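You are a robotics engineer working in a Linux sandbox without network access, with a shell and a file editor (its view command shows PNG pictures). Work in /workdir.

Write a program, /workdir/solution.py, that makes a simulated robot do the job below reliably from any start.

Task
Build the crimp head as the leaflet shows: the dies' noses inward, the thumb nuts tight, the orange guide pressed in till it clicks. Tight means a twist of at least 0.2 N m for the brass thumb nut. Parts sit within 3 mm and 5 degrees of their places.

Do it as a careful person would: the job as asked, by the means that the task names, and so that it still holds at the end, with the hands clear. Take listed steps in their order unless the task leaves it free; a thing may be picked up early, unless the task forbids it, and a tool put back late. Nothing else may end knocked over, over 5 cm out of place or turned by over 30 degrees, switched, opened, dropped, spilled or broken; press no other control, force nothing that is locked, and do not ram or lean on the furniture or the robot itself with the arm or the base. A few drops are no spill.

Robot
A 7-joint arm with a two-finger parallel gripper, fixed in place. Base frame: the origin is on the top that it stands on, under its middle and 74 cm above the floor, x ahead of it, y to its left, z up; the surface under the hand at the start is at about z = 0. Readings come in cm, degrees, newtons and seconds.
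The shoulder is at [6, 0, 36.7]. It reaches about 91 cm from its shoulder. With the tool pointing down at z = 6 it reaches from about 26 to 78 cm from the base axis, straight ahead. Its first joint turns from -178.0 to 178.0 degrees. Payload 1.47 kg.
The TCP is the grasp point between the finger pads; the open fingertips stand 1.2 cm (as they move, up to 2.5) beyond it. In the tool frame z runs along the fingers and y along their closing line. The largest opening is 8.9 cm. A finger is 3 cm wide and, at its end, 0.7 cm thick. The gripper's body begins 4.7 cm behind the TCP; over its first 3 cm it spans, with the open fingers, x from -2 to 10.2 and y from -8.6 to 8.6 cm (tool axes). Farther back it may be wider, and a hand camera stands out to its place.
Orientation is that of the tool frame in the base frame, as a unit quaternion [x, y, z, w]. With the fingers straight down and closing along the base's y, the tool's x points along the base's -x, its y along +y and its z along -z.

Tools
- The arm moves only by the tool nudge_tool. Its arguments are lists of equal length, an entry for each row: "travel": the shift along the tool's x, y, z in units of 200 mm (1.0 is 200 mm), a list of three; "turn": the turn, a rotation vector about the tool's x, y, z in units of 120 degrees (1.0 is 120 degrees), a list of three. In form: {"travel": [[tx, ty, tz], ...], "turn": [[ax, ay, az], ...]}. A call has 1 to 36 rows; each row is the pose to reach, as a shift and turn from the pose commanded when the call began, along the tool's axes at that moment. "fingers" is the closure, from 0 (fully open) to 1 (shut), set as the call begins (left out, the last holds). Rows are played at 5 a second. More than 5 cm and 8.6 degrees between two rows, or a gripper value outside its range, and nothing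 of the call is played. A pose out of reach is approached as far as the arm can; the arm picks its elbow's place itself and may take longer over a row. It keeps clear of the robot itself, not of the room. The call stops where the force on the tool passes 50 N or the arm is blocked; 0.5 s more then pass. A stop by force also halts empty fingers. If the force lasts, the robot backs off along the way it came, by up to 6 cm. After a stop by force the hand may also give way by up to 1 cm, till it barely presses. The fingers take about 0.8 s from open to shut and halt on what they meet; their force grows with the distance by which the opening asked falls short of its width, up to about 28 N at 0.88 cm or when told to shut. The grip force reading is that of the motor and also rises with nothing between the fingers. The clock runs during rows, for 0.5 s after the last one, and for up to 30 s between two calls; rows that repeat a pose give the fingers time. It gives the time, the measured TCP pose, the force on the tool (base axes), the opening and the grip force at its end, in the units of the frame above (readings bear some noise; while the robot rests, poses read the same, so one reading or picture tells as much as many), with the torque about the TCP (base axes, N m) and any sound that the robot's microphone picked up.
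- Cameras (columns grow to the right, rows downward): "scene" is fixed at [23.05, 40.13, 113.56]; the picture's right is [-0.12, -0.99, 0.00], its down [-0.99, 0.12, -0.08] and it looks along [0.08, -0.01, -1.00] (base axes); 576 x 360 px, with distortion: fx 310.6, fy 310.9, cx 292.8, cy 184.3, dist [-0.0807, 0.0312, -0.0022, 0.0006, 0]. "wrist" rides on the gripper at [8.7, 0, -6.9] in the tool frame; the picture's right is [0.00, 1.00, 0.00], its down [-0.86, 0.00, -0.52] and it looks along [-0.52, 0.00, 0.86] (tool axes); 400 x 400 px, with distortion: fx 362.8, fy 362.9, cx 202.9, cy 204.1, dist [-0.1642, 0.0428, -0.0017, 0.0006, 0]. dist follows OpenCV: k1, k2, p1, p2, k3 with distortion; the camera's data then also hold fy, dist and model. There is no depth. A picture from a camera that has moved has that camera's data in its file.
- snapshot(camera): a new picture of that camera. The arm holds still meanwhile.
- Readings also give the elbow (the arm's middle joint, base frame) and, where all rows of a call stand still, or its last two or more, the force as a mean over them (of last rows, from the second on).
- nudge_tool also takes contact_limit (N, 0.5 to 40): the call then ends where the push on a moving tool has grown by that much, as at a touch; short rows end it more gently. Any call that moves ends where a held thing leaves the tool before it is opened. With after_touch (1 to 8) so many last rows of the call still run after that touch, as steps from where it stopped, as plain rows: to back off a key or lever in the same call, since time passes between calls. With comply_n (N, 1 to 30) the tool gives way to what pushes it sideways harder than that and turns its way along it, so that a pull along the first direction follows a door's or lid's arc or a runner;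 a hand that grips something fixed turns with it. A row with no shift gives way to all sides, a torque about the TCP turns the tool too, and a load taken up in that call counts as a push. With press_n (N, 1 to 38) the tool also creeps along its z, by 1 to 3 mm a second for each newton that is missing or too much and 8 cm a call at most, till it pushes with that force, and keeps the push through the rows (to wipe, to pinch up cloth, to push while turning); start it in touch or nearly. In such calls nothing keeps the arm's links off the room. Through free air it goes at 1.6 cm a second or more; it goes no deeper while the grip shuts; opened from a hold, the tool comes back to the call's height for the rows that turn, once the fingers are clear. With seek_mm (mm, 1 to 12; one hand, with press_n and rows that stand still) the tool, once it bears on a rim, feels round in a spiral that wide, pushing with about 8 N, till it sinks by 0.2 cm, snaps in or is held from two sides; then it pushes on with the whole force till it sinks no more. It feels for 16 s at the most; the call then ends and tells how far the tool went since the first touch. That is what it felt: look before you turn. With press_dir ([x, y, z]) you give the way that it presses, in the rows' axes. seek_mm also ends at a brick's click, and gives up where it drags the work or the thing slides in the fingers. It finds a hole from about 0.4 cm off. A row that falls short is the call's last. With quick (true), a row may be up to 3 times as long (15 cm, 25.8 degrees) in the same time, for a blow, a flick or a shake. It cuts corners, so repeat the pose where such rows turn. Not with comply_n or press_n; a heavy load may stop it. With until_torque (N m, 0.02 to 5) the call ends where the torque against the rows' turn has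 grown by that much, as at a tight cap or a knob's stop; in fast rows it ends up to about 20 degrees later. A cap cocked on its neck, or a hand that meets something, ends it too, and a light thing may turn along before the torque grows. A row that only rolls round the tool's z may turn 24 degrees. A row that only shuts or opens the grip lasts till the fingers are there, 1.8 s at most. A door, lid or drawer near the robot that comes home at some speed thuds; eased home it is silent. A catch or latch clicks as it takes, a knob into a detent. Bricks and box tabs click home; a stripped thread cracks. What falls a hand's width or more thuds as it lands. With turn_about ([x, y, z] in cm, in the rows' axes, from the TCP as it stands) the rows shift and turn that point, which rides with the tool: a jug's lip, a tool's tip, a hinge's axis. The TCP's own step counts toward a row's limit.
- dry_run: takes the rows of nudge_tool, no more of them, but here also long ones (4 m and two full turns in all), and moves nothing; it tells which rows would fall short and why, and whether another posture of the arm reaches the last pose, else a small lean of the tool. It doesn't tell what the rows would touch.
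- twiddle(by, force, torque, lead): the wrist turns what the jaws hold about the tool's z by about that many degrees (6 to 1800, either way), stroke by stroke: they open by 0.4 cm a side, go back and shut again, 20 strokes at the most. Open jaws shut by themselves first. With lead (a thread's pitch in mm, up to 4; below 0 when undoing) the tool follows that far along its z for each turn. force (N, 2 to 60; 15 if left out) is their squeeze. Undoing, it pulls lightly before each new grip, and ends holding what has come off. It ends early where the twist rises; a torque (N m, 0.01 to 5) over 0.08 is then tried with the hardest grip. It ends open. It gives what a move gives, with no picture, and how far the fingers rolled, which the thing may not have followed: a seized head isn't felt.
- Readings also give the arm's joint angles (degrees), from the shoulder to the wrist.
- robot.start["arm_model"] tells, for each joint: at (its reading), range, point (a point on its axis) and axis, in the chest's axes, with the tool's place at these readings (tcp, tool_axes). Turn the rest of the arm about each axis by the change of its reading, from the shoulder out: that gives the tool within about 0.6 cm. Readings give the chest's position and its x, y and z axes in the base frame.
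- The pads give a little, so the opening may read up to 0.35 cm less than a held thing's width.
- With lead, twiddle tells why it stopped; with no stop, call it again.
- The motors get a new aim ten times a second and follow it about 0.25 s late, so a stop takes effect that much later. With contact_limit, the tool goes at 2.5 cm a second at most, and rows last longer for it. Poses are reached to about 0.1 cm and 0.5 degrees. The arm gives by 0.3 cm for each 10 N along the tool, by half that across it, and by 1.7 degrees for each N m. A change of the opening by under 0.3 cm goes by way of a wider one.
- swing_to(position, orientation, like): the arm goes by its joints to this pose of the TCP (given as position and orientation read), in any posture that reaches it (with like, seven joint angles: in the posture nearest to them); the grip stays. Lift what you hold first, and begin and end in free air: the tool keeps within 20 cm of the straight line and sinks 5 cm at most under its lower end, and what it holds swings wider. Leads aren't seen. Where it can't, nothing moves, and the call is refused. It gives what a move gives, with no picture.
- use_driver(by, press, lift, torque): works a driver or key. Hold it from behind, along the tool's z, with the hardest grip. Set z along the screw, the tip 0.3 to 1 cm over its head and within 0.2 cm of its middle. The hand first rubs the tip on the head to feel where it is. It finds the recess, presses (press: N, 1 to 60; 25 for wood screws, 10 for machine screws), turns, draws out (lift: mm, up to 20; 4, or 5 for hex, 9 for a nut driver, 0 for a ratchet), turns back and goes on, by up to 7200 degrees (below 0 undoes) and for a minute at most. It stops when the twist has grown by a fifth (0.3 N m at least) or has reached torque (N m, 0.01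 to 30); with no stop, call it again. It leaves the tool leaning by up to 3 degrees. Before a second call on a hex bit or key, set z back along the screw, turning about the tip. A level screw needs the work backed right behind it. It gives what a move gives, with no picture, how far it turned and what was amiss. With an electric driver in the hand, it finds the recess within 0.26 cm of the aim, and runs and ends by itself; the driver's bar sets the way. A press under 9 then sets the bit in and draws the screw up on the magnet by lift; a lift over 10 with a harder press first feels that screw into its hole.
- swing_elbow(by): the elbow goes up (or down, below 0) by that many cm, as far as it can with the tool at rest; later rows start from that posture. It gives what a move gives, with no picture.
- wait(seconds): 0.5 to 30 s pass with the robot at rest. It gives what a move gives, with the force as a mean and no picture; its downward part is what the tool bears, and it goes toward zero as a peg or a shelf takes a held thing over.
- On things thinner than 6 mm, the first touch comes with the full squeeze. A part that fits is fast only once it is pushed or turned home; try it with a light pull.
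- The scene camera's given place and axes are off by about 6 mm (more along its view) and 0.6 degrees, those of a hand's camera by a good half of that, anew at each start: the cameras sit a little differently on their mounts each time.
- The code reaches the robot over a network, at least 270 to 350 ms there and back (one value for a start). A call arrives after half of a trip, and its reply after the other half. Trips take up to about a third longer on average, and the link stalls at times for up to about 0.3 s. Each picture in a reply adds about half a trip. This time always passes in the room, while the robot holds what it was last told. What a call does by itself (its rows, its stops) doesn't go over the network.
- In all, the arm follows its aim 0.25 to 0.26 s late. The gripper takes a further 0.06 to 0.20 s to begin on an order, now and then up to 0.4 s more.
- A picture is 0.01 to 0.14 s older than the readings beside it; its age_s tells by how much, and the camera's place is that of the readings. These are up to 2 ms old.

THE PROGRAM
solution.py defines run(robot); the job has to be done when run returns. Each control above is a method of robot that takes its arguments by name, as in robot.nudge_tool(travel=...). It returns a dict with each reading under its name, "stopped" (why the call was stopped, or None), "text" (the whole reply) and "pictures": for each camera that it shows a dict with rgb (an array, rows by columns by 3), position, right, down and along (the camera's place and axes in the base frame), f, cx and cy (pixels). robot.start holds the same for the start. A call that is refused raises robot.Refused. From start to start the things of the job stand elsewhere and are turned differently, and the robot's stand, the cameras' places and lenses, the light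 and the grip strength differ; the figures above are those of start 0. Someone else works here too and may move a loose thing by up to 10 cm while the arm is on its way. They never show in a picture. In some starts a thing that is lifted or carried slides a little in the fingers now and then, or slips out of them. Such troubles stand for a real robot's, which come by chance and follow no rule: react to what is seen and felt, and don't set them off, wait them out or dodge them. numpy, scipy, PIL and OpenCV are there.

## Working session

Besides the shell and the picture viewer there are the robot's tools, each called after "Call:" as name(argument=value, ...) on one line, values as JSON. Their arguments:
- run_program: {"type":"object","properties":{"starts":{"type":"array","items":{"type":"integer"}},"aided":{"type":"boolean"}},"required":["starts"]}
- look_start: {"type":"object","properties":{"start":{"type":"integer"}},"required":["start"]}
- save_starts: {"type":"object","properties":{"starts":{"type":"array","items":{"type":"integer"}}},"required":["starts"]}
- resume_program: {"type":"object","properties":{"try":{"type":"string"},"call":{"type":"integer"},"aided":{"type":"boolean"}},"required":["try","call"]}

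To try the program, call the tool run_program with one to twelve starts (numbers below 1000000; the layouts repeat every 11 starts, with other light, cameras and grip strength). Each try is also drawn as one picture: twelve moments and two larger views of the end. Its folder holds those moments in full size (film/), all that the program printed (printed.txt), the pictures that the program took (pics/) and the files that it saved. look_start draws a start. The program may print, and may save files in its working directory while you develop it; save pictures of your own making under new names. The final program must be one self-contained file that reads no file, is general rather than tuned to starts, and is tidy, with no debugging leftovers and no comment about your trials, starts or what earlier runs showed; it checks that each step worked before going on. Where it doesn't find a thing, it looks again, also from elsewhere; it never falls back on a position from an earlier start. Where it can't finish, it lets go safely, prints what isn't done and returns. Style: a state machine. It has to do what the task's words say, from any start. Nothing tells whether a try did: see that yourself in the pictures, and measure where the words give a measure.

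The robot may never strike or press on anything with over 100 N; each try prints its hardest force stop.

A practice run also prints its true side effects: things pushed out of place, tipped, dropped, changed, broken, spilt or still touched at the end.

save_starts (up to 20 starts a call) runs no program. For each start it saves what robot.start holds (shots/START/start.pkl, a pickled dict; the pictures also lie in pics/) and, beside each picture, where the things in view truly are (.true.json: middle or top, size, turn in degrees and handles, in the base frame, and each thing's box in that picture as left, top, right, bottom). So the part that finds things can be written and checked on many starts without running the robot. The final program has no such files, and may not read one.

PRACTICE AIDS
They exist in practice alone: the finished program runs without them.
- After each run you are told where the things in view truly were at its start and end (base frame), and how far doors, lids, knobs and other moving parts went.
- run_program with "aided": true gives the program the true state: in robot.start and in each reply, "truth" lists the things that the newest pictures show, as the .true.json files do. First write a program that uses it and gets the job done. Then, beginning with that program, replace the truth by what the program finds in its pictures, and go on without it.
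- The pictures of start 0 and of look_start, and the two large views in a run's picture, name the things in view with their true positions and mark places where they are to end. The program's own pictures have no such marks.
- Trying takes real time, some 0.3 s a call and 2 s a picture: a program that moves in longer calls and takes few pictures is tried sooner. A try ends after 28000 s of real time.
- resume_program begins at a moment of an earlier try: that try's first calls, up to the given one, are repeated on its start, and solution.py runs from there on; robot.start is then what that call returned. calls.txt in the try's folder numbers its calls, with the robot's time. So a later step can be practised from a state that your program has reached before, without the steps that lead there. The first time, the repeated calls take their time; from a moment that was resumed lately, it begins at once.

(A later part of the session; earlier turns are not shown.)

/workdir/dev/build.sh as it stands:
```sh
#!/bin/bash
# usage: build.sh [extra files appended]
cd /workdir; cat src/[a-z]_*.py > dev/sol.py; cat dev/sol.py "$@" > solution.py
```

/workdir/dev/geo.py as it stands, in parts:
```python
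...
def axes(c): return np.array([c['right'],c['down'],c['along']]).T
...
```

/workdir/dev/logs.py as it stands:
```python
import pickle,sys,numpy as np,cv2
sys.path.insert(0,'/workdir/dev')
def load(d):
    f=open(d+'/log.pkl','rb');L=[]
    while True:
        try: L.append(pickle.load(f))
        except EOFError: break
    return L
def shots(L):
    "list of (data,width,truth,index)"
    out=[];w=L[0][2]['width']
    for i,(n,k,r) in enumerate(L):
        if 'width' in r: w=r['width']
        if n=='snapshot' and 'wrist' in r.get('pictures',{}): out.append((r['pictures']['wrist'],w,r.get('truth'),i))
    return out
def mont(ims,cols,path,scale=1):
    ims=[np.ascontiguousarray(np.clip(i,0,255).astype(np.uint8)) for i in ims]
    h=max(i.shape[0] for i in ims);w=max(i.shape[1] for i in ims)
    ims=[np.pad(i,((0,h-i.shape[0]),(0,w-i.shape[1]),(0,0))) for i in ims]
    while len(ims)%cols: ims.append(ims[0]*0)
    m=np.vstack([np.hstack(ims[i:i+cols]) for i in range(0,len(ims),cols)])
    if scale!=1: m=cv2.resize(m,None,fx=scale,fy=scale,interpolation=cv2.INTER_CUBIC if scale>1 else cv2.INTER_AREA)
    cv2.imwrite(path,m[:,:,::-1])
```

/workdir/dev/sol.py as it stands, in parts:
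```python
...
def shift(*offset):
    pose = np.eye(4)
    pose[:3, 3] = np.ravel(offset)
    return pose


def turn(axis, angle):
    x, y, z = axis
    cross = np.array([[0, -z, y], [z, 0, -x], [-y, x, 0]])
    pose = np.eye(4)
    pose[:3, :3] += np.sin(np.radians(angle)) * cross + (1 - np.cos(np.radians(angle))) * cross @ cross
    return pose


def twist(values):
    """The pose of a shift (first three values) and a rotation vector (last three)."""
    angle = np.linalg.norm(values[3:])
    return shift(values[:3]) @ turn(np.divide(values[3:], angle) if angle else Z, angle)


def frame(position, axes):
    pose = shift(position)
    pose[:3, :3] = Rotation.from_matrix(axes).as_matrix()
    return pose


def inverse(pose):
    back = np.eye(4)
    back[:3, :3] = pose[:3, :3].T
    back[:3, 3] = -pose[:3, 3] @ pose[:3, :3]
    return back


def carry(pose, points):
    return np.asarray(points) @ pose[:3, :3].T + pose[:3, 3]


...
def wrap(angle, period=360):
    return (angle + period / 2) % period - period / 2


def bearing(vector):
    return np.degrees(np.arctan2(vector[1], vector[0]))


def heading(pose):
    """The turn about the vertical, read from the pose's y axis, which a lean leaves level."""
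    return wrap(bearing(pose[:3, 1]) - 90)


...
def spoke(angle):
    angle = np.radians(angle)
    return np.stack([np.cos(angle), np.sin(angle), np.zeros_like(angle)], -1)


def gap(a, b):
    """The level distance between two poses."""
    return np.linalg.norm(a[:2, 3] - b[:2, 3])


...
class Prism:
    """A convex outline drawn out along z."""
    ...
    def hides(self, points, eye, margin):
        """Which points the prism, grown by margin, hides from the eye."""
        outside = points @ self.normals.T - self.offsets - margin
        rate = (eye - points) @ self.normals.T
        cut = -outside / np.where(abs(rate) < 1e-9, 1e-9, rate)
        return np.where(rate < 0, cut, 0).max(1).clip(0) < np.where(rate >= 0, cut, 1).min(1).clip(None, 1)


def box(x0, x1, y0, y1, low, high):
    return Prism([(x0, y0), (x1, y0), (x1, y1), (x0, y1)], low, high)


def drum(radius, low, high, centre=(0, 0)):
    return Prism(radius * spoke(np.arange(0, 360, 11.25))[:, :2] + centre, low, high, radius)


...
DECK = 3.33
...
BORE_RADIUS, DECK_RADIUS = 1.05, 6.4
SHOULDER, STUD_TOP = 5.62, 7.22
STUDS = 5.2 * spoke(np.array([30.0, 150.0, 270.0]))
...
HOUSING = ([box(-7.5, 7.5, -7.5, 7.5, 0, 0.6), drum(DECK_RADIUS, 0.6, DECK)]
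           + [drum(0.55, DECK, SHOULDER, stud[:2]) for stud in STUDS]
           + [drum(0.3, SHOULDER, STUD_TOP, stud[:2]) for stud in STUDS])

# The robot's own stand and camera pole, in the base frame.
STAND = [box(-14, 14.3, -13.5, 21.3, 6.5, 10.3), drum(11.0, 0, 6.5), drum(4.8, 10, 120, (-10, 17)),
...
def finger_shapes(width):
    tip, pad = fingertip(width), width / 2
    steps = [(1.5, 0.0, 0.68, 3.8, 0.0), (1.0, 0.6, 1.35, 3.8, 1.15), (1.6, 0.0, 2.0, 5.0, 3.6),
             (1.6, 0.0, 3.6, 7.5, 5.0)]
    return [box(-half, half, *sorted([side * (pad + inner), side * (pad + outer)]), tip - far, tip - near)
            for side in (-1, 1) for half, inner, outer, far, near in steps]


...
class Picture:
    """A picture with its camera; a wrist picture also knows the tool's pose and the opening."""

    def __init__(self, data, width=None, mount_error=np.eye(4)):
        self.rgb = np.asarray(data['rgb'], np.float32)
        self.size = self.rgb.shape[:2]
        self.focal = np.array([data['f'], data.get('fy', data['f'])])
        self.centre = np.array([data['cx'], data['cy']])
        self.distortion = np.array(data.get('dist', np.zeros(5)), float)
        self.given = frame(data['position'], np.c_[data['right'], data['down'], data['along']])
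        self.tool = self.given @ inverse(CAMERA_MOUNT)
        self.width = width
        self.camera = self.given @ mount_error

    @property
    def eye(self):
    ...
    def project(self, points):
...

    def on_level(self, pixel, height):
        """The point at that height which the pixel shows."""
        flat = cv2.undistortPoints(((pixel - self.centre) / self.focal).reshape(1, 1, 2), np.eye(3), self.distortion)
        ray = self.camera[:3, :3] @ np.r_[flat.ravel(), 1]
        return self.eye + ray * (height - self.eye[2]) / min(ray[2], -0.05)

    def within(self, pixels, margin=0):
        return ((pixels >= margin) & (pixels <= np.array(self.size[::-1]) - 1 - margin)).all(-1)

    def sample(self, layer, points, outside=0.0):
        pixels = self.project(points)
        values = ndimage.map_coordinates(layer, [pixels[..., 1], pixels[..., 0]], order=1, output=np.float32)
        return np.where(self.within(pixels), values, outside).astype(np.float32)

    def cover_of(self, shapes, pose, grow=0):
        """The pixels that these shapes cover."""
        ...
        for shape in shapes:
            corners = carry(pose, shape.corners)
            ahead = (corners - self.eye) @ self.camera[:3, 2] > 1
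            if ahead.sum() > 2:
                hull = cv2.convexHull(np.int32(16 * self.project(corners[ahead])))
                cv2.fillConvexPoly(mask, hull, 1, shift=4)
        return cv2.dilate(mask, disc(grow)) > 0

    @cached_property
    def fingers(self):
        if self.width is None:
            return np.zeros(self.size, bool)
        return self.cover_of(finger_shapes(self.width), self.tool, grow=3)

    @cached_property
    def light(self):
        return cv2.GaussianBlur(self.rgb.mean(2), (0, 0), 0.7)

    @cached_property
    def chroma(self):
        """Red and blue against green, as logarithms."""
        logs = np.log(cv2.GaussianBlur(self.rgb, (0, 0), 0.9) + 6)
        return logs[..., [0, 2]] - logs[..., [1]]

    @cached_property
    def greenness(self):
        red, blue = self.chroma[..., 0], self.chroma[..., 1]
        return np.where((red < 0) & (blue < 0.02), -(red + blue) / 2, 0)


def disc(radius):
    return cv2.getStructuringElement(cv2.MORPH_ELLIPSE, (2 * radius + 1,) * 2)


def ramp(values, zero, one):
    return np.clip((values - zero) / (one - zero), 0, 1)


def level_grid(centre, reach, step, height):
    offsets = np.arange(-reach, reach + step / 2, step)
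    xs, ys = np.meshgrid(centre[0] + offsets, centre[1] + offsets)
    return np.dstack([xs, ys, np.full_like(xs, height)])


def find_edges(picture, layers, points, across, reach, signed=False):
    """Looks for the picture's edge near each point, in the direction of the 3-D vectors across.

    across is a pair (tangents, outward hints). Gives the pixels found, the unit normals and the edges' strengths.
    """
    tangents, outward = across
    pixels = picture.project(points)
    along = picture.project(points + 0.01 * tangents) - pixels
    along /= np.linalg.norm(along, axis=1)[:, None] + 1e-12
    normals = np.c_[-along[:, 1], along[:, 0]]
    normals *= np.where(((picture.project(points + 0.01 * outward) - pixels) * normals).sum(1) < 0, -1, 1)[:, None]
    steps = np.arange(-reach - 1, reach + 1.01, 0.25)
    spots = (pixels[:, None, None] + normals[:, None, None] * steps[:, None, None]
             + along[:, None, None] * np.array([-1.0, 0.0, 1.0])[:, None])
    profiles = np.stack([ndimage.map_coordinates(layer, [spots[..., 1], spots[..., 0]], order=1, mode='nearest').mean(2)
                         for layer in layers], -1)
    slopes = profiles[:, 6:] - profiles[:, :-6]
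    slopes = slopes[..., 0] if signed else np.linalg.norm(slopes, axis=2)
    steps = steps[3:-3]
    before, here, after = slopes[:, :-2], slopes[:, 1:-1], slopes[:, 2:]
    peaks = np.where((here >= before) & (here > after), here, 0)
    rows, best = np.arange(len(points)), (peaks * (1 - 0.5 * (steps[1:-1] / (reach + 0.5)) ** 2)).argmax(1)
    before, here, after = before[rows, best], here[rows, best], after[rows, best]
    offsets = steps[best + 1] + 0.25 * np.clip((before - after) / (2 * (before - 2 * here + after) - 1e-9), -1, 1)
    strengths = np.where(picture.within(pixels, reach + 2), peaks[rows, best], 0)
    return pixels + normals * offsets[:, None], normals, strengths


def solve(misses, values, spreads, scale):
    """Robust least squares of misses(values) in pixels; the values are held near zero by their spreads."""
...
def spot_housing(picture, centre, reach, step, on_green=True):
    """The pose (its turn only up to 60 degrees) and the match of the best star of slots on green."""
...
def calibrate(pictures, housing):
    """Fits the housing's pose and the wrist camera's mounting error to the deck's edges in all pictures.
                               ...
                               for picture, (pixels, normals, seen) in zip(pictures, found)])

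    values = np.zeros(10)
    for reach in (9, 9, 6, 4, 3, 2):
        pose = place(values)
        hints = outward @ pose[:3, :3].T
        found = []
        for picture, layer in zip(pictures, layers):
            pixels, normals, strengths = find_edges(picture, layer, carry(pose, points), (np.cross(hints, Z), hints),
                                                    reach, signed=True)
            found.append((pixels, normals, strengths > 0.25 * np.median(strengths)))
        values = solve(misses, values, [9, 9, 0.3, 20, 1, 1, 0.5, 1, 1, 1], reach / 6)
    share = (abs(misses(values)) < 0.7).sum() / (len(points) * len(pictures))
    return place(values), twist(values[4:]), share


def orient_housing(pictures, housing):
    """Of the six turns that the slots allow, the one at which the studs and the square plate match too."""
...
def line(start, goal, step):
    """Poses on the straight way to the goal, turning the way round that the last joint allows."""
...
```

```bash
cd /workdir; ls runs/004_start0/*.pkl | xargs -n1 basename | tr '\n' ' '; python3 -c "
import sys,glob;sys.path.insert(0,'dev')
from logs import *
from sol import *
ims=[]
for n in ('nut','bush','guide','die0'):
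  for f in sorted(glob.glob('runs/004_start0/%s*.pkl'%n))[:4]:
    d=pickle.load(open(f,'rb'))
    if 'pictures' in d: d=d['pictures']['wrist']
    if isinstance(d,(tuple,list)): print(type(d[0]));d=[x for x in d if isinstance(x,dict) and 'rgb' in x][0]
    print(f,np.round(d['along'],2))
    ims.append(cv2.resize(d['rgb'][120:290,120:290],None,fx=2.5,fy=2.5,interpolation=cv2.INTER_CUBIC)*1.3)
mont(ims,4,'view/a.png')
"
```

```text
bush0.pkl bush1.pkl bush2.pkl cover0.pkl cover1.pkl cover2.pkl die0.pkl die1.pkl die2.pkl f100.pkl f50.pkl f70.pkl f85.pkl guide0.pkl guide1.pkl guide2.pkl h0.pkl h1.pkl h10.pkl h11.pkl h12.pkl h13.pkl h14.pkl h15.pkl h2.pkl h3.pkl h4.pkl h5.pkl h6.pkl h7.pkl h8.pkl h9.pkl nut0.pkl nut1.pkl nut2.pkl runs/004_start0/nut0.pkl [-0.05 -0.17 -0.98]
runs/004_start0/nut1.pkl [-0.5  -0.11 -0.86]
runs/004_start0/nut2.pkl [ 0.48 -0.52 -0.71]
runs/004_start0/bush0.pkl [-0.01 -0.18 -0.98]
runs/004_start0/bush1.pkl [-0.46 -0.23 -0.86]
runs/004_start0/bush2.pkl [ 0.59 -0.4  -0.71]
runs/004_start0/guide0.pkl [-0.07 -0.16 -0.98]
runs/004_start0/guide1.pkl [-0.51 -0.06 -0.86]
runs/004_start0/guide2.pkl [ 0.43 -0.57 -0.7 ]
runs/004_start0/die0.pkl [-0.09 -0.15 -0.98]
```

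View /workdir/view/a.png

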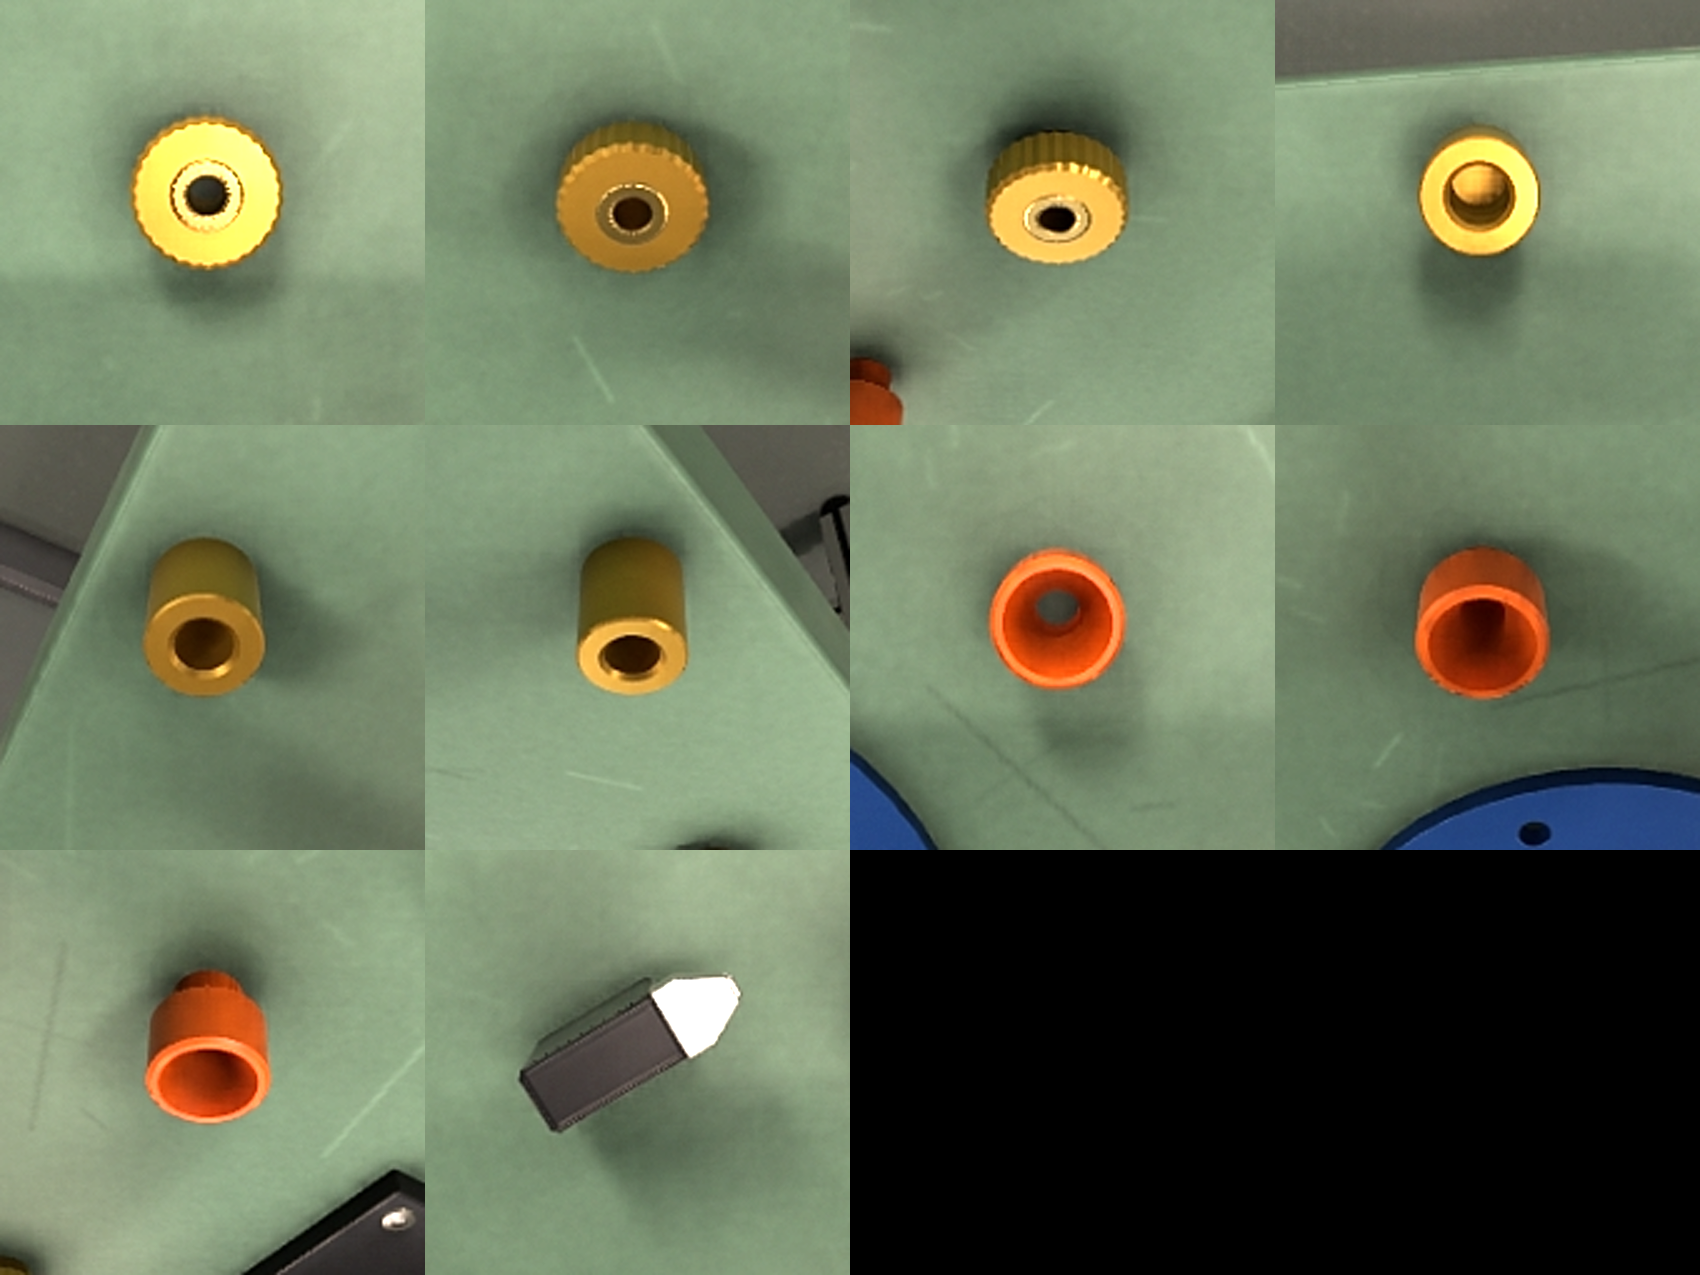

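```bash
cd /workdir; cat > dev/prep.py <<'EOF'
import sys,json;sys.path.insert(0,'dev')
from logs import *
from sol import *
T=json.load(open('dev/truth007.json'))
out={}
for s in (11,12,13,47,15,16,17,18,41,20,21):
    L=load(f'runs/007_start{s}');S=shots(L)
    P=[Picture(d,w) for d,w,t,i in S]
    t=P[1].on_level(P[1].centre,DECK)
    h,m=spot_housing(P[1],t[:2],3,.1,False)
    h,e,sh=calibrate(P[1:5],h);h=orient_housing(P[1:5],h)
    print(s,np.round(h[:3,3],2),round(heading(h),1),round(m,2),round(sh,2))
    out[s]=dict(h=h,e=e,shots=[(d,w) for d,w,t,i in S],truth=T[str(s)],start=L[0][2])
pickle.dump(out,open('dev/survey.pkl','wb'))
EOF
dev/build.sh; python3 dev/prep.py; python3 -c "import matplotlib; print(matplotlib.__version__)"
```

```text
11 [34.95 24.99  0.06] -0.1 0.76 0.95
12 [4.004e+01 7.000e-02 4.000e-02] -0.4 0.78 0.97
13 [ 4.49e+01  5.12e+00 -3.00e-02] 0.3 0.86 0.97
47 [35.35 28.24  0.07] 45.0 0.83 0.96
15 [4.503e+01 1.005e+01 1.000e-02] 0.0 0.81 0.96
16 [ 3.991e+01  2.009e+01 -2.000e-02] 0.0 0.84 0.96
17 [39.98  9.91  0.07] -0.2 0.79 0.96
18 [35.   20.1   0.06] 0.1 0.73 0.96
41 [35.27 21.27  0.05] 45.4 0.8 0.9
20 [39.95 25.08 -0.06] -0.1 0.78 0.96
21 [ 4.007e+01  2.001e+01 -2.000e-02] -0.0 0.79 0.96Traceback (most recent call last):
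  File "<string>", line 1, in <module>
    import matplotlib; print(matplotlib.__version__)
    ^^^^^^^^^^^^^^^^^
ModuleNotFoundError: No module named 'matplotlib'
```

```bash
cd /workdir; cat > dev/t_col.py <<'EOF'
import sys;sys.path.insert(0,'dev')
from logs import *
from sol import *
np.set_printoptions(precision=2,suppress=True)
D=pickle.load(open('dev/survey.pkl','rb'))
M={'die':[box(-1.2,1.2,-.6,.6,0,3.4)],'nose':[box(-2.1,-1.3,-.35,.35,3.3,3.4)],'nut':[drum(1.3,.5,1.6)],'bush':[drum(1,0,2.3)],'guide':[drum(1.1,1,2.4)],'cover':[drum(6.4,0,.5)]}
col={'die':(255,255,255),'nose':(255,0,255),'nut':(255,255,0),'bush':(200,160,0),'guide':(255,80,0),'cover':(60,100,255),'bench':(0,255,0)}
pan=[]
for s,d in D.items():
    P=[Picture(x,w,d['e']) for x,w in d['shots']]
    ring=carry(d['h'],5.6*spoke(np.arange(0.,360,5))+DECK*Z)
    grey=np.array([np.median(np.concatenate([p.sample(p.chroma[...,c],ring) for p in P[1:5]])) for c in (0,1)])
    ring=carry(d['h'],12*spoke(np.arange(0.,360,5)))
    bench=np.array([np.nanmedian(np.concatenate([p.sample(p.chroma[...,c],ring,np.nan) for p in P[:5]])) for c in (0,1)])
    im=np.zeros((400,400,3),np.uint8);st={}
    def plot(v,c):
        q=np.int32(np.c_[150+v[:,0]*150,130-v[:,1]*150]).clip(0,399);im[q[:,1],q[:,0]]=c
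    for p in P[5:]+P[:1]:
        g=cv2.erode(np.uint8(p.greenness>.15),disc(2))>0
        plot(p.chroma[g][::20]-grey,col['bench']);st.setdefault('bench',[]).append(p.light[g][::20])
        for t in d['truth']:
            n=t['name'].split()[-1]
            if n not in M: continue
            pose=shift(*t['centre'][:2],0)@turn(Z,t['yaw'])@shift(.42*(n=='die'),0,0)
            for k in ([n,'nose'] if n=='die' else [n]):
                m=p.cover_of(M[k],pose)&~p.fingers
                m=cv2.erode(np.uint8(m),disc(1 if k=='nose' else 2))>0
                plot(p.chroma[m]-grey,col[k]);st.setdefault(k,[]).append(p.light[m])
    cv2.line(im,(150,0),(150,399),(90,90,90));cv2.line(im,(0,130),(399,130),(90,90,90));pan.append(im)
    print(s,grey,bench,bench-grey,{k:np.percentile(np.concatenate(v),[2,50,98]).astype(int).tolist() for k,v in st.items() if k in('bench','die','nose')})
mont(pan,4,'view/a.png')
EOF
python3 dev/t_col.py
```

```text
11 [-0.01 -0.08] [-0.21 -0.17] [-0.2  -0.09] {'bench': [43, 103, 124], 'die': [9, 41, 157], 'nose': [100, 174, 228]}
12 [-0.05 -0.04] [-0.25 -0.13] [-0.19 -0.09] {'bench': [72, 133, 168], 'die': [23, 66, 177], 'nose': [129, 227, 254]}
13 [-0.12 -0.  ] [-0.34 -0.11] [-0.22 -0.11] {'bench': [48, 92, 116], 'die': [10, 41, 118], 'nose': [91, 141, 250]}
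47 [ 0.  -0.1] [-0.21 -0.19] [-0.21 -0.1 ] {'bench': [62, 123, 161], 'die': [22, 55, 155], 'nose': [114, 177, 254]}
15 [-0.02 -0.12] [-0.24 -0.22] [-0.22 -0.11] {'bench': [58, 108, 144], 'die': [12, 47, 173], 'nose': [119, 166, 239]}
16 [-0.1  -0.05] [-0.31 -0.15] [-0.22 -0.1 ] {'bench': [52, 121, 156], 'die': [17, 56, 190], 'nose': [145, 195, 253]}
17 [ 0.01 -0.1 ] [-0.2 -0.2] [-0.21 -0.1 ] {'bench': [43, 107, 143], 'die': [12, 42, 145], 'nose': [111, 158, 233]}
18 [-0.   -0.12] [-0.21 -0.23] [-0.21 -0.1 ] {'bench': [42, 89, 110], 'die': [10, 35, 109], 'nose': [108, 140, 197]}
41 [-0.01 -0.1 ] [-0.23 -0.2 ] [-0.22 -0.1 ] {'bench': [51, 99, 123], 'die': [13, 46, 190], 'nose': [100, 167, 249]}
20 [-0.13 -0.06] [-0.35 -0.16] [-0.22 -0.1 ] {'bench': [46, 89, 109], 'die': [9, 39, 164], 'nose': [98, 157, 250]}
21 [-0.03 -0.14] [-0.27 -0.26] [-0.24 -0.12] {'bench': [34, 92, 134], 'die': [7, 35, 121], 'nose': [99, 121, 253]}
```

View /workdir/view/a.png

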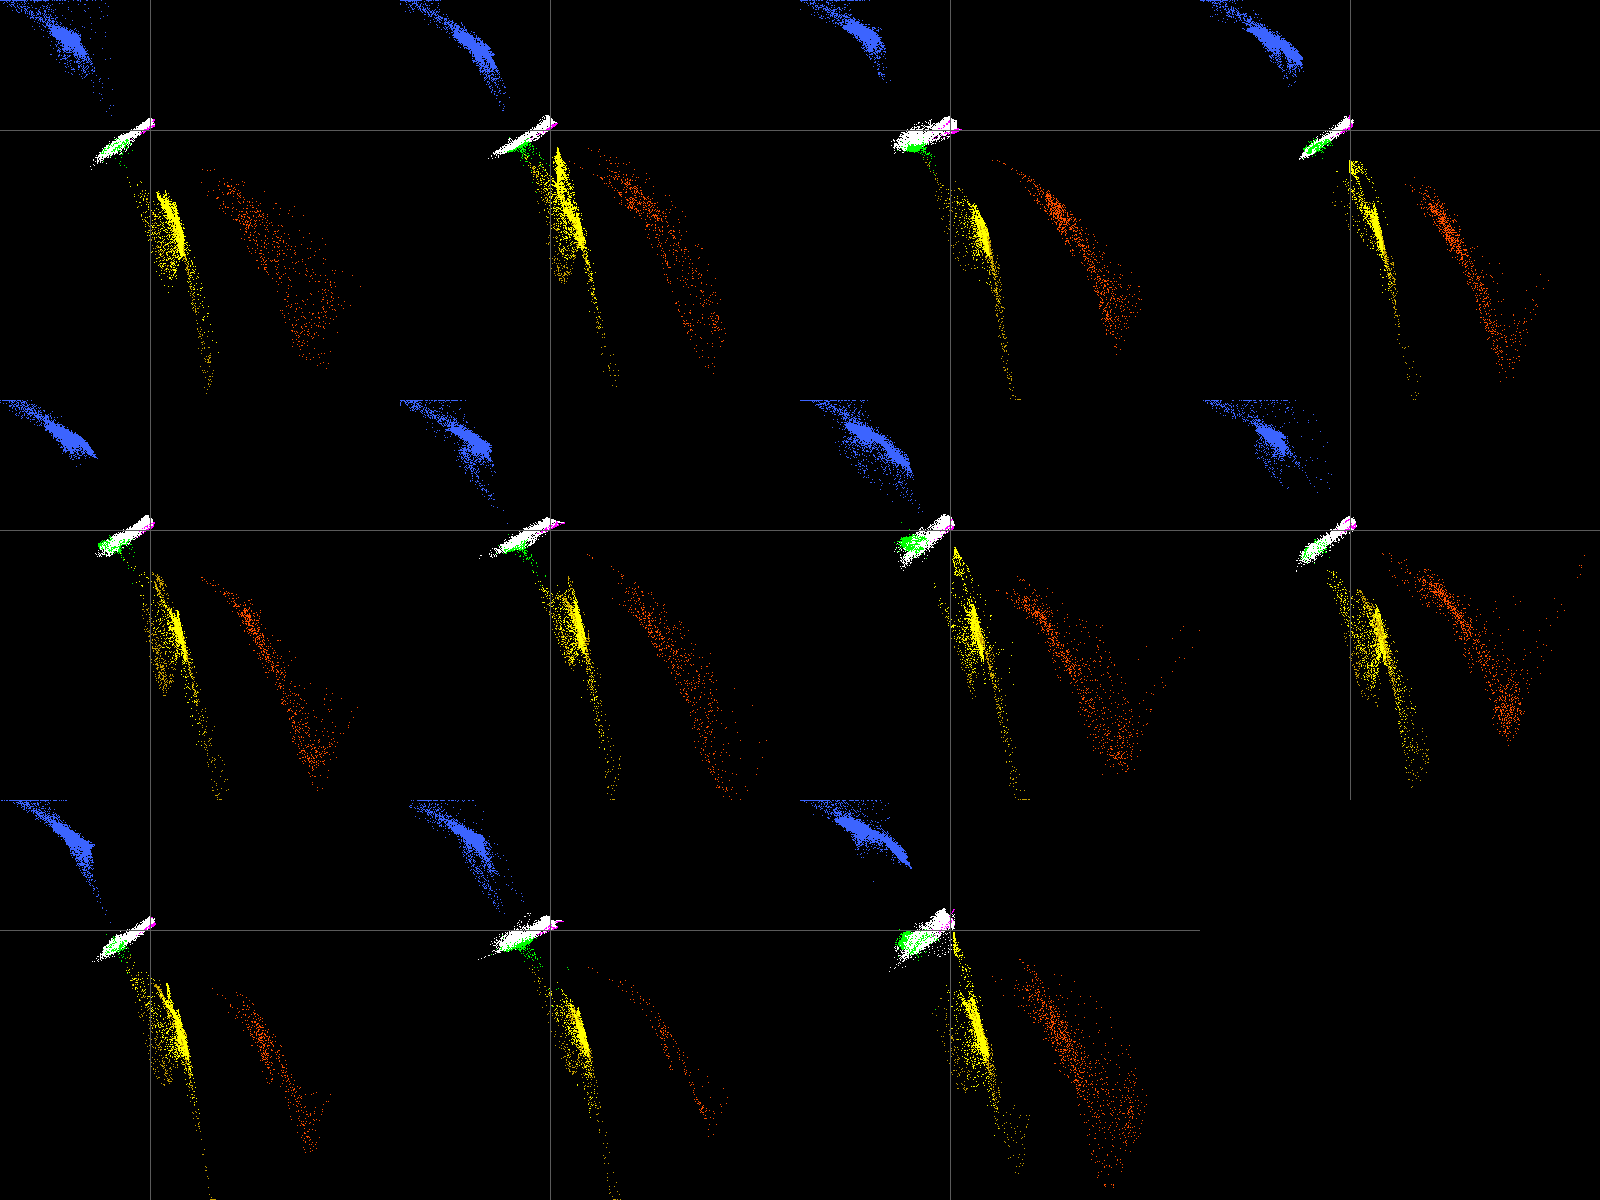

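```bash
cd /workdir; python3 - <<'EOF'
s=open('src/a_base.py').read()
s=s.replace('''def box(x0, x1''','''    def edges(self, eye, spacing):
        """Points on the edges and, for a drum, on its outline as the eye sees it, with their tangents."""
        lines, points, tangents = [], [], []
        if self.radius:
            middle = self.corners.mean(0) * [1, 1, 0]
            for height in (self.low, self.high):
                rim, along = circle(self.radius, middle + height * Z, spacing)
                points.append(rim)
                tangents.append(along)
            away = max(np.linalg.norm((eye - middle)[:2]), self.radius)
            grazing = bearing(eye - middle) + np.degrees(np.arccos(self.radius / away)) * np.array([-1, 1])
            lines = [(foot + self.low * Z, foot + self.high * Z) for foot in middle + self.radius * spoke(grazing)]
        else:
            below, above = np.split(self.corners, 2)
            lines = [*zip(below, above), *zip(below, np.roll(below, 1, 0)), *zip(above, np.roll(above, 1, 0))]
        for first, last in lines:
            length = np.linalg.norm(last - first)
            count = max(1, round(length / spacing))
            points.append(first + (np.arange(count)[:, None] + 0.5) / count * (last - first))
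            tangents.append(np.tile((last - first) / length, (count, 1)))
        return np.vstack(points), np.vstack(tangents)


def circle(radius, centre, spacing):
    """Points on a level circle, and their tangents."""
    angles = np.linspace(0, 360, int(np.clip(2 * np.pi * radius / spacing, 16, 90)), endpoint=False)
    return centre + radius * spoke(angles), spoke(angles + 90)


def box(x0, x1''').replace('''.clip(None, 1)


    def edges''','''.clip(None, 1)

    def edges''')
s=s.replace('''# The robot's own stand''','''

@dataclass(eq=False)
class Kind:
    """A sort of loose part.

    holes are (radius, centre) of the openings in its upper faces; rests are the attitudes in which it can lie.
    """
    name: str
    colour: str
    solids: list
    holes: list
    rests: list
    symmetry: float = 0

    @cached_property
    def corners(self):
        return np.vstack([solid.corners for solid in self.solids])

    @cached_property
    def middle(self):
        return (self.corners.min(0) + self.corners.max(0)) / 2

    @cached_property
    def radius(self):
        return np.linalg.norm(self.corners - self.middle, axis=1).max()

    def foot(self, pose):
        """The height of its lowest point."""
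        return carry(pose, self.corners)[:, 2].min()

    def resting(self, attitude, place):
        """Its pose in this attitude, with its middle over the place and its lowest point at the place's height."""
        pose = frame(np.zeros(3), attitude[:3, :3]) @ shift(-self.middle)
        return shift(np.array(place) - self.foot(pose) * Z) @ pose


UPRIGHT, ON_SIDE, ON_HEAD = np.eye(4), turn(X, 90), turn(X, 180)
NOSE = Prism([(-1.2, -0.6), (-1.2, 0.6), (-1.65, 0.6), (-2.4, 0.2), (-2.4, -0.2), (-1.65, -0.6)], 2.4, 3.4)
COVER_TOP, BOSS_TOP = 0.5, 2.17
COVER_HOLES = 5.2 * spoke(np.array([90.0, 210.0, 330.0]))
BUSH = Kind('bush', 'brass', [drum(1.0, 0, 2.3)], [(0.57, 2.3 * Z)], [UPRIGHT, ON_SIDE, ON_HEAD])
DIE = Kind('die', 'steel', [box(-1.2, 1.2, -0.6, 0.6, 0, 3.4), NOSE], [],
           [UPRIGHT, ON_SIDE, turn(X, -90), ON_HEAD, turn(Y, 90), turn(Y, -63.4)], symmetry=360)
COVER = Kind('cover', 'blue', [drum(6.4, 0, COVER_TOP), drum(1.4, COVER_TOP, BOSS_TOP)],
             [(0.78, BOSS_TOP * Z)] + [(0.37, hole + COVER_TOP * Z) for hole in COVER_HOLES],
             [UPRIGHT, ON_HEAD, turn(X, 161.5)], symmetry=120)
NUT = Kind('thumb nut', 'brass', [drum(1.3, 0.5, 1.6), drum(0.65, 0, 0.5)], [(0.33, 1.6 * Z)],
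           [UPRIGHT, ON_SIDE, ON_HEAD, turn(X, 37.6)])
GUIDE = Kind('guide', 'orange', [drum(1.1, 1.0, 2.4), drum(0.7, 0, 1.0)], [(0.92, 2.4 * Z)],
             [UPRIGHT, ON_SIDE, ON_HEAD, turn(X, 68)])
KINDS = [BUSH, DIE, COVER, NUT, GUIDE]

# The robot's own stand''')
s=s.replace("SHOULDER, STUD_TOP = 5.62, 7.22","SHOULDER, STUD_TOP = 5.66, 7.22")
open('src/a_base.py','w').write(s)

s=open('src/b_picture.py').read()
s=s.replace('''    def __init__(self, data, width=None, mount_error=np.eye(4)):''','''    def __init__(self, data, width=None, mount_error=np.eye(4), grey=(0, 0)):''')
s=s.replace('''        self.camera = self.given @ mount_error
''','''        self.camera = self.given @ mount_error
        self.grey = grey
''')
s=s.replace('''    def on_level(self, pixel, height):
        """The point at that height which the pixel shows."""
        flat = cv2.undistortPoints(((pixel - self.centre) / self.focal).reshape(1, 1, 2), np.eye(3), self.distortion)
        ray = self.camera[:3, :3] @ np.r_[flat.ravel(), 1]
        return self.eye + ray * (height - self.eye[2]) / min(ray[2], -0.05)
''','''    def ray(self, pixel):
        flat = cv2.undistortPoints(((pixel - self.centre) / self.focal).reshape(1, 1, 2), np.eye(3), self.distortion)
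        ray = self.camera[:3, :3] @ np.r_[flat.ravel(), 1]
        return ray / np.linalg.norm(ray)

    def on_level(self, pixel, height):
        """The point at that height which the pixel shows."""
        ray = self.ray(pixel)
        return self.eye + ray * (height - self.eye[2]) / min(ray[2], -0.05)

    def scale_at(self, point):
        """Pixels to the cm."""
        return self.focal[0] / np.linalg.norm(point - self.eye)

    def shows(self, point, margin=0):
        pixel = self.project(point)
        return bool(self.within(pixel, margin)) and not self.fingers[int(pixel[1]), int(pixel[0])]
''')
s=s.replace('''def disc(radius):''','''    @cached_property
    def logs(self):
        return list(np.log(self.rgb + 20).transpose(2, 0, 1))

    @cached_property
    def colours(self):
        """How much each pixel looks like each material, from 0 to 1."""
        red, blue = self.chroma[..., 0] - self.grey[0], self.chroma[..., 1] - self.grey[1]
        orange = ramp(red + 0.33 * blue, 0.1, 0.24)
        glint = ramp(self.light, 200, 230) * ramp(blue, -0.03, -0.1)
        brass = np.maximum(ramp(red - blue, 0.08, 0.3), glint) * (1 - orange)
        paint = ramp(blue, 0.15, 0.35)
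        plain = (1 - paint) * (1 - orange) * (1 - brass)
        green = bench = plain * ramp(red, -0.09, -0.16) * ramp(blue, 0.02, -0.03) * ~self.fingers
        for _ in range(3):
            weights = np.dstack([self.light * bench, bench]) ** 1 * bench[..., None]
            around = cv2.GaussianBlur(cv2.resize(weights, None, fx=0.25, fy=0.25, interpolation=cv2.INTER_AREA), (0, 0), 6)
            around = cv2.resize(around + 1e-3 * around.mean((0, 1)) + 1e-9, self.size[::-1])
            shade = self.light / (around[..., 0] / around[..., 1])
            bench = green * ramp(shade, 0.45, 0.7)
        layers = {'bench': bench, 'brass': brass, 'orange': orange, 'blue': paint,
                  'steel': plain * np.maximum(ramp(shade, 0.66, 0.46), ramp(red, -0.14, -0.06)),
                  'bright': ramp(shade, 0.5, 0.9)}
        return {name: layer.astype(np.float32) for name, layer in layers.items()}


def disc(radius):''').replace('''/ 2, 0)


    @cached_property''','''/ 2, 0)

    @cached_property''').replace(" ** 1 * bench"," * bench")
s=s.replace('''def find_edges(picture, layers, points, across, reach, signed=False):
    """Looks for the picture's edge near each point, in the direction of the 3-D vectors across.

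    across is a pair (tangents, outward hints). Gives the pixels found, the unit normals and the edges' strengths.
    """
    tangents, outward = across
''','''def find_edges(picture, layers, points, tangents, reach, lighter=None):
    """Looks across each tangent for the picture's edge near its point; with lighter, for a rise in that direction.

    Gives the pixels found, the unit normals and the edges' strengths.
    """
''')
s=s.replace('''    normals *= np.where(((picture.project(points + 0.01 * outward) - pixels) * normals).sum(1) < 0, -1, 1)[:, None]
''','''    if lighter is not None:
        normals *= np.where(((picture.project(points + 0.01 * lighter) - pixels) * normals).sum(1) < 0, -1, 1)[:, None]
''')
s=s.replace("slopes = slopes[..., 0] if signed else np.linalg.norm(slopes, axis=2)","slopes = np.linalg.norm(slopes, axis=2) if lighter is None else slopes[..., 0]")
s=s.replace('''find_edges(picture, layer, carry(pose, points), (np.cross(hints, Z), hints),
                                                    reach, signed=True)''','''find_edges(picture, layer, carry(pose, points), np.cross(hints, Z), reach, hints)''')
s+='''def white_balance(pictures, housing):
    """The chroma of the grey deck."""
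    ring = carry(housing, circle(5.6, DECK * Z, 0.5)[0])
    return [np.median([picture.sample(picture.chroma[..., channel], ring) for picture in pictures]) for channel in (0, 1)]


'''
open('src/b_picture.py','w').write(s)
EOF
mv src/c_arm.py src/d_arm.py
cat > src/c_parts.py <<'EOF'
# ---------------------------------------------------------------------------------- finding parts

@dataclass(eq=False)
class Part:
    kind: Kind
    pose: np.ndarray
    match: float = 0.0

    @property
    def middle(self):
        return carry(self.pose, self.kind.middle)

    @property
    def body(self):
        return self.kind.solids, self.pose


class Stencil:
    """Compares a kind's silhouette with the patch of a picture round a point."""

    def __init__(self, picture, kind, point, slack, ignored):
        self.picture, self.kind, self.point = picture, kind, point
        scale = picture.scale_at(point)
        self.zoom = min(1.0, 22 / (kind.radius * scale))
        self.border = max(2, round(0.3 * min(kind.radius, 3) * scale * self.zoom))
        self.half = int(1.3 * kind.radius * scale * self.zoom) + self.border
        self.slack = int(slack * scale * self.zoom) + 1
        self.pixel = picture.project(point)
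        reach = self.half + self.slack
        warp = np.c_[self.zoom * np.eye(2), reach - self.zoom * self.pixel]
        layers = np.dstack([2 * picture.colours[kind.colour] - 1, 2 * picture.colours['bright'] - 1, np.ones(picture.size)])
        patch = cv2.warpAffine(np.float32(layers * ~ignored[..., None]), warp, (2 * reach + 1,) * 2)
        self.patch, self.seen = np.ascontiguousarray(patch[..., :2]), patch[..., 2]

    def template(self, pose):
        labels = np.zeros((2 * self.half + 1,) * 2, np.uint8)
        shapes = [(carry(pose, solid.corners), 2 if solid is NOSE else 1) for solid in self.kind.solids]
        for corners, label in sorted(shapes, key=lambda shape: -np.linalg.norm(shape[0].mean(0) - self.picture.eye)):
            pixels = (self.picture.project(corners) - self.pixel) * self.zoom + self.half
            cv2.fillConvexPoly(labels, cv2.convexHull(np.int32(16 * pixels)), label, shift=4)
        inside = cv2.erode(labels, disc(1)) / 2.0 > 0
        inside = (inside + np.float32(labels > 0)) / 2
        around = (cv2.dilate(labels, disc(self.border)) > 0) - inside
        nose, body = inside * (labels == 2), inside * (labels == 1)
        tone = 0.3 * (nose / (nose.sum() + 4) - body / body.sum()) if self.kind is DIE else 0 * inside
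        return np.float32(np.dstack([inside / inside.sum() - around / around.sum(), tone]))

    def match(self, attitude):
        """The best match (up to 1) in this attitude, the ray to the part's middle, and the share that was in sight."""
        template = self.template(shift(self.point) @ attitude @ shift(-self.kind.middle))
        weights = abs(template).sum(2)
        scores = cv2.matchTemplate(self.patch, template, cv2.TM_CCORR)
        row, column = np.unravel_index(scores.argmax(), scores.shape)
        seen = (self.seen[row:row + len(weights), column:column + len(weights)] * weights).sum()
        ray = self.picture.ray(self.pixel + (np.array([column, row]) - self.slack) / self.zoom)
        return scores.max() / max(seen, 0.6 * weights.sum()), ray, seen / weights.sum()


def attitudes(kind, rests):
    """The kind's attitudes in these rests, in steps of the turn about the vertical."""
    def turns(rest):
        round_about = kind is not DIE and abs(rest[2, 2]) > 0.99
        return [0] if round_about else np.arange(0, 360, 12)
    return [turn(Z, angle) @ rest for rest in rests for angle in turns(rest)]


def blobs(picture, kind, centre, reach, ignored):
    """Points near the centre, at the height of a part on its level, where a patch of the kind's colour stands out."""
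    size = 0.4 * kind.radius
    step = size / 3
    ground = level_grid(centre, reach + 3 * size, step, centre[2] + kind.middle[2])
    layer = picture.sample(picture.colours[kind.colour] * ~ignored, ground)
    response = cv2.GaussianBlur(layer, (0, 0), 3) - cv2.GaussianBlur(layer, (0, 0), 8)
    peaks = (response == cv2.dilate(response, disc(5))) & (response > 0.25)
    return [point for point in ground[peaks] if np.linalg.norm((point - centre)[:2]) < reach]


def on_bench(picture, part):
    """The share of the part's surroundings that is green bench."""
    ring = cv2.dilate(np.uint8(picture.cover_of(*part.body)), disc(2)) > 0
    wide = cv2.dilate(np.uint8(ring), disc(int(1.2 * picture.scale_at(part.middle)))) > 0
    ring = wide & ~ring & ~picture.fingers
    return picture.colours['bench'][ring].mean() if ring.any() else 0


def find_parts(picture, kind, centre, reach, known=(), rests=(UPRIGHT,)):
    """The parts of this kind that the picture shows near the centre, resting on its level, apart from known bodies."""
    ignored = picture.fingers.copy()
    for solids, pose in known:
        ignored |= picture.cover_of(solids, pose, grow=1)
    parts = []
    for point in blobs(picture, kind, centre, reach, ignored):
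        stencil = Stencil(picture, kind, point, 0.5 * kind.radius, ignored)
        (match, ray, seen), attitude = max(((stencil.match(attitude), attitude) for attitude in attitudes(kind, rests)),
                                           key=lambda trial: trial[0][0])
        height = carry(kind.resting(attitude, centre), kind.middle)[2]
        place = picture.eye + ray * (height - picture.eye[2]) / ray[2]
        part = Part(kind, kind.resting(attitude, (*place[:2], centre[2])), match)
        if match > 0.3 and seen > 0.55:
            parts.append(part)
    return parts


def visible_edges(picture, kind, pose, known):
    """The part's edge points that the picture can show, and their tangents, in the part's frame."""
    eye = carry(inverse(pose), picture.eye)
    spacing = 3 / picture.scale_at(pose[:3, 3])
    edges = [solid.edges(eye, spacing) for solid in kind.solids]
    edges += [circle(radius, centre, spacing / 2) for radius, centre in kind.holes]
    points, tangents = (np.vstack(arrays) for arrays in zip(*edges))
    hidden = np.any([solid.hides(points, eye, -0.02) for solid in kind.solids], axis=0)
    for solids, place in [(finger_shapes(picture.width), picture.tool), *known]:
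        local = carry(inverse(place) @ pose, points)
        for solid in solids:
            hidden |= solid.hides(local, carry(inverse(place), picture.eye), 0.05)
    hidden |= ~picture.within(picture.project(carry(pose, points)), 4)
    return points[~hidden], tangents[~hidden]


def refine(pictures, kind, pose, spreads, known=(), reach=0.25, axes=np.eye(4)):
    """Fits the part's edges to the pictures'. spreads says how far it may shift along and turn about the axes.

    Gives the pose, and the share of its edges that the pictures show there.
    """
    pivot = frame(carry(pose, kind.middle), axes[:3, :3])
    free = np.nonzero(spreads)[0]
    start = inverse(pivot) @ pose

    def place(values):
        return pivot @ twist(values @ np.eye(6)[free]) @ start

    def misses(values):
        moved = place(values)
        return np.concatenate([((picture.project(carry(moved, points)) - pixels) * normals).sum(1)
                               for picture, (points, pixels, normals) in zip(pictures, found)])

    values = np.zeros(len(free))
    for share in (1, 1, 0.6, 0.4, 0):
        pose, found, count = place(values), [], 0
        for picture in pictures:
            points, tangents = visible_edges(picture, kind, pose, known)
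            span = max(2, share * reach * picture.scale_at(pose[:3, 3]))
            if len(points):
                pixels, normals, strengths = find_edges(picture, picture.logs, carry(pose, points),
                                                        tangents @ pose[:3, :3].T, span)
                clear = strengths > 0.1
                found.append((points[clear], pixels[clear], normals[clear]))
            else:
                found.append((points, points[:, :2], points[:, :2]))
            count += len(points)
        if sum(len(points) for points, _, _ in found) < 12:
            return pose, 0.0
        if len(free):
            values = solve(misses, values, np.array(spreads)[free] / 3, max(0.7, span / 4))
    return place(values), (abs(misses(values)) < 1.2).sum() / count


EOF
cat > dev/t_det.py <<'EOF'
import sys,time;sys.path.insert(0,'dev')
from logs import *
from sol import *
np.set_printoptions(precision=2,suppress=True)
D=pickle.load(open('dev/survey.pkl','rb'))
K={'die':DIE,'nut':NUT,'bush':BUSH,'guide':GUIDE,'cover':COVER}
rows=[];t0=time.time()
for s,d in D.items():
    P=[Picture(x,w,d['e']) for x,w in d['shots']]
    g=white_balance(P[1:5],d['h'])
    for p in P:p.grey=g
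    tr=[(K[t['name'].split()[-1]],shift(*t['centre'][:2],0)@turn(Z,t['yaw'])@shift(.42*('die' in t['name']),0,0)) for t in d['truth'] if t['name'].split()[-1] in K]
    for j,p in enumerate(P):
        if 1<=j<=4: continue
        c=p.on_level(p.centre,d['h'][2,3])
        for k in KINDS:
            for q in find_parts(p,k,c,38,[(HOUSING,d['h'])]):
                i=min(range(len(tr)),key=lambda i:gap(tr[i][1],q.pose));kk,tp=tr[i]
                ok=gap(tp,q.pose)<1.5
                pose,sh=refine([p],k,q.pose,[.5,.5,0,0,0,10*(k is DIE)],reach=.4)
                rows.append((s,j,k.name,kk.name if ok else '-',i,q.match,on_bench(p,q),sh,gap(tp,q.pose),gap(tp,pose),abs(wrap(heading(tp)-heading(pose))) if k is DIE else 0,p.project(q.middle)))
print(time.time()-t0)
pickle.dump(rows,open('dev/rows.pkl','wb'))
for k in KINDS:
    for tn in sorted({r[3] for r in rows if r[2]==k.name}):
        a=np.array([r[5:11] for r in rows if r[2]==k.name and r[3]==tn])
        print(k.name,'<-',tn,len(a),*[n+str(np.percentile(a[:,i],[0,5,50,95,100])) for i,n in enumerate(['m','b','e','gap','gap2','yaw']) if i<3 or tn==k.name])
EOF
dev/build.sh; python3 dev/t_det.py
```

```text
94.2611973285675
bush <- - 127 m[0.3  0.32 0.47 0.7  0.83] b[0.   0.   0.   0.33 0.41] e[0.   0.35 0.53 0.73 0.8 ]
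bush <- bush 40 m[0.78 0.82 0.91 0.94 0.97] b[0.87 0.92 1.   1.   1.  ] e[0.73 0.75 0.91 0.97 1.  ] gap[0.03 0.03 0.16 0.4  0.43] gap2[0.03 0.04 0.12 0.29 0.39] yaw[0. 0. 0. 0. 0.]
bush <- thumb nut 108 m[0.46 0.52 0.68 0.76 0.84] b[0.12 0.64 0.92 0.98 1.  ] e[0.35 0.39 0.53 0.69 0.79]
die <- - 693 m[0.3  0.31 0.39 0.55 0.69] b[0.   0.   0.42 0.63 0.92] e[0.   0.   0.32 0.58 0.85]
die <- die 206 m[0.42 0.72 0.85 0.9  0.92] b[0.57 0.71 1.   1.   1.  ] e[0.   0.67 0.89 0.98 1.  ] gap[0.02 0.05 0.16 0.36 1.36] gap2[0.02 0.05 0.18 0.36 1.33] yaw[  0.     0.11   1.34  12.06 159.  ]
cover <- - 37 m[0.31 0.31 0.37 0.58 0.66] b[0.   0.   0.21 0.44 0.69] e[0.   0.05 0.13 0.32 0.36]
cover <- cover 32 m[0.59 0.93 0.95 0.97 0.97] b[0.68 0.84 0.99 1.   1.  ] e[0.19 0.6  0.72 0.78 0.78] gap[0.07 0.07 0.16 0.35 1.37] gap2[0.03 0.04 0.12 0.22 1.13] yaw[0. 0. 0. 0. 0.]
thumb nut <- - 97 m[0.3  0.31 0.45 0.77 0.83] b[0.   0.   0.   0.34 0.4 ] e[0.12 0.27 0.47 0.68 0.74]
thumb nut <- bush 40 m[0.8  0.83 0.87 0.92 0.94] b[0.82 0.92 1.   1.   1.  ] e[0.39 0.43 0.5  0.62 0.64]
thumb nut <- thumb nut 106 m[0.65 0.82 0.92 0.95 0.96] b[0.14 0.75 1.   1.   1.  ] e[0.69 0.74 0.85 0.96 1.  ] gap[0.01 0.05 0.14 0.28 0.36] gap2[0.01 0.04 0.13 0.23 0.37] yaw[0. 0. 0. 0. 0.]
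guide <- - 93 m[0.3  0.31 0.48 0.93 0.95] b[0. 0. 0. 0. 0.] e[0.   0.26 0.49 0.72 0.84]
guide <- guide 40 m[0.9  0.93 0.95 0.97 0.98] b[0.63 0.67 0.98 1.   1.  ] e[0.53 0.54 0.7  0.86 0.97] gap[0.02 0.03 0.12 0.21 0.25] gap2[0.04 0.05 0.15 0.24 0.33] yaw[0. 0. 0. 0. 0.]
```

```bash
cd /workdir; cat > dev/t_out.py <<'EOF'
import sys;sys.path.insert(0,'dev')
from logs import *
D=pickle.load(open('dev/survey.pkl','rb'));rows=pickle.load(open('dev/rows.pkl','rb'))
sel=[r for r in rows if (r[2]==r[3] and (r[10]>8 or r[9]>.45 or r[5]<.72 or r[6]<.6)) or (r[3]=='-' and r[5]>.58 and r[6]>.5)]
ims=[]
for r in sel:
    im=np.pad(D[r[0]]['shots'][r[1]][0]['rgb'],((40,40),(40,40),(0,0)));u,v=np.int32(r[11]).clip(0,399)
    im=cv2.resize(im[v:v+80,u:u+80],None,fx=3,fy=3,interpolation=cv2.INTER_CUBIC)
    cv2.putText(im,'%s<%s m%.2f b%.2f'%(r[2][:3],r[3][:3],r[5],r[6]),(2,14),0,.5,(255,255,0),1);cv2.putText(im,'e%.2f g%.2f y%.0f'%(r[7],r[9],r[10]),(2,30),0,.5,(255,255,0),1);ims.append(im)
mont(ims,7,'view/a.png')
EOF
python3 dev/t_out.py
```

```text
(no output)
```

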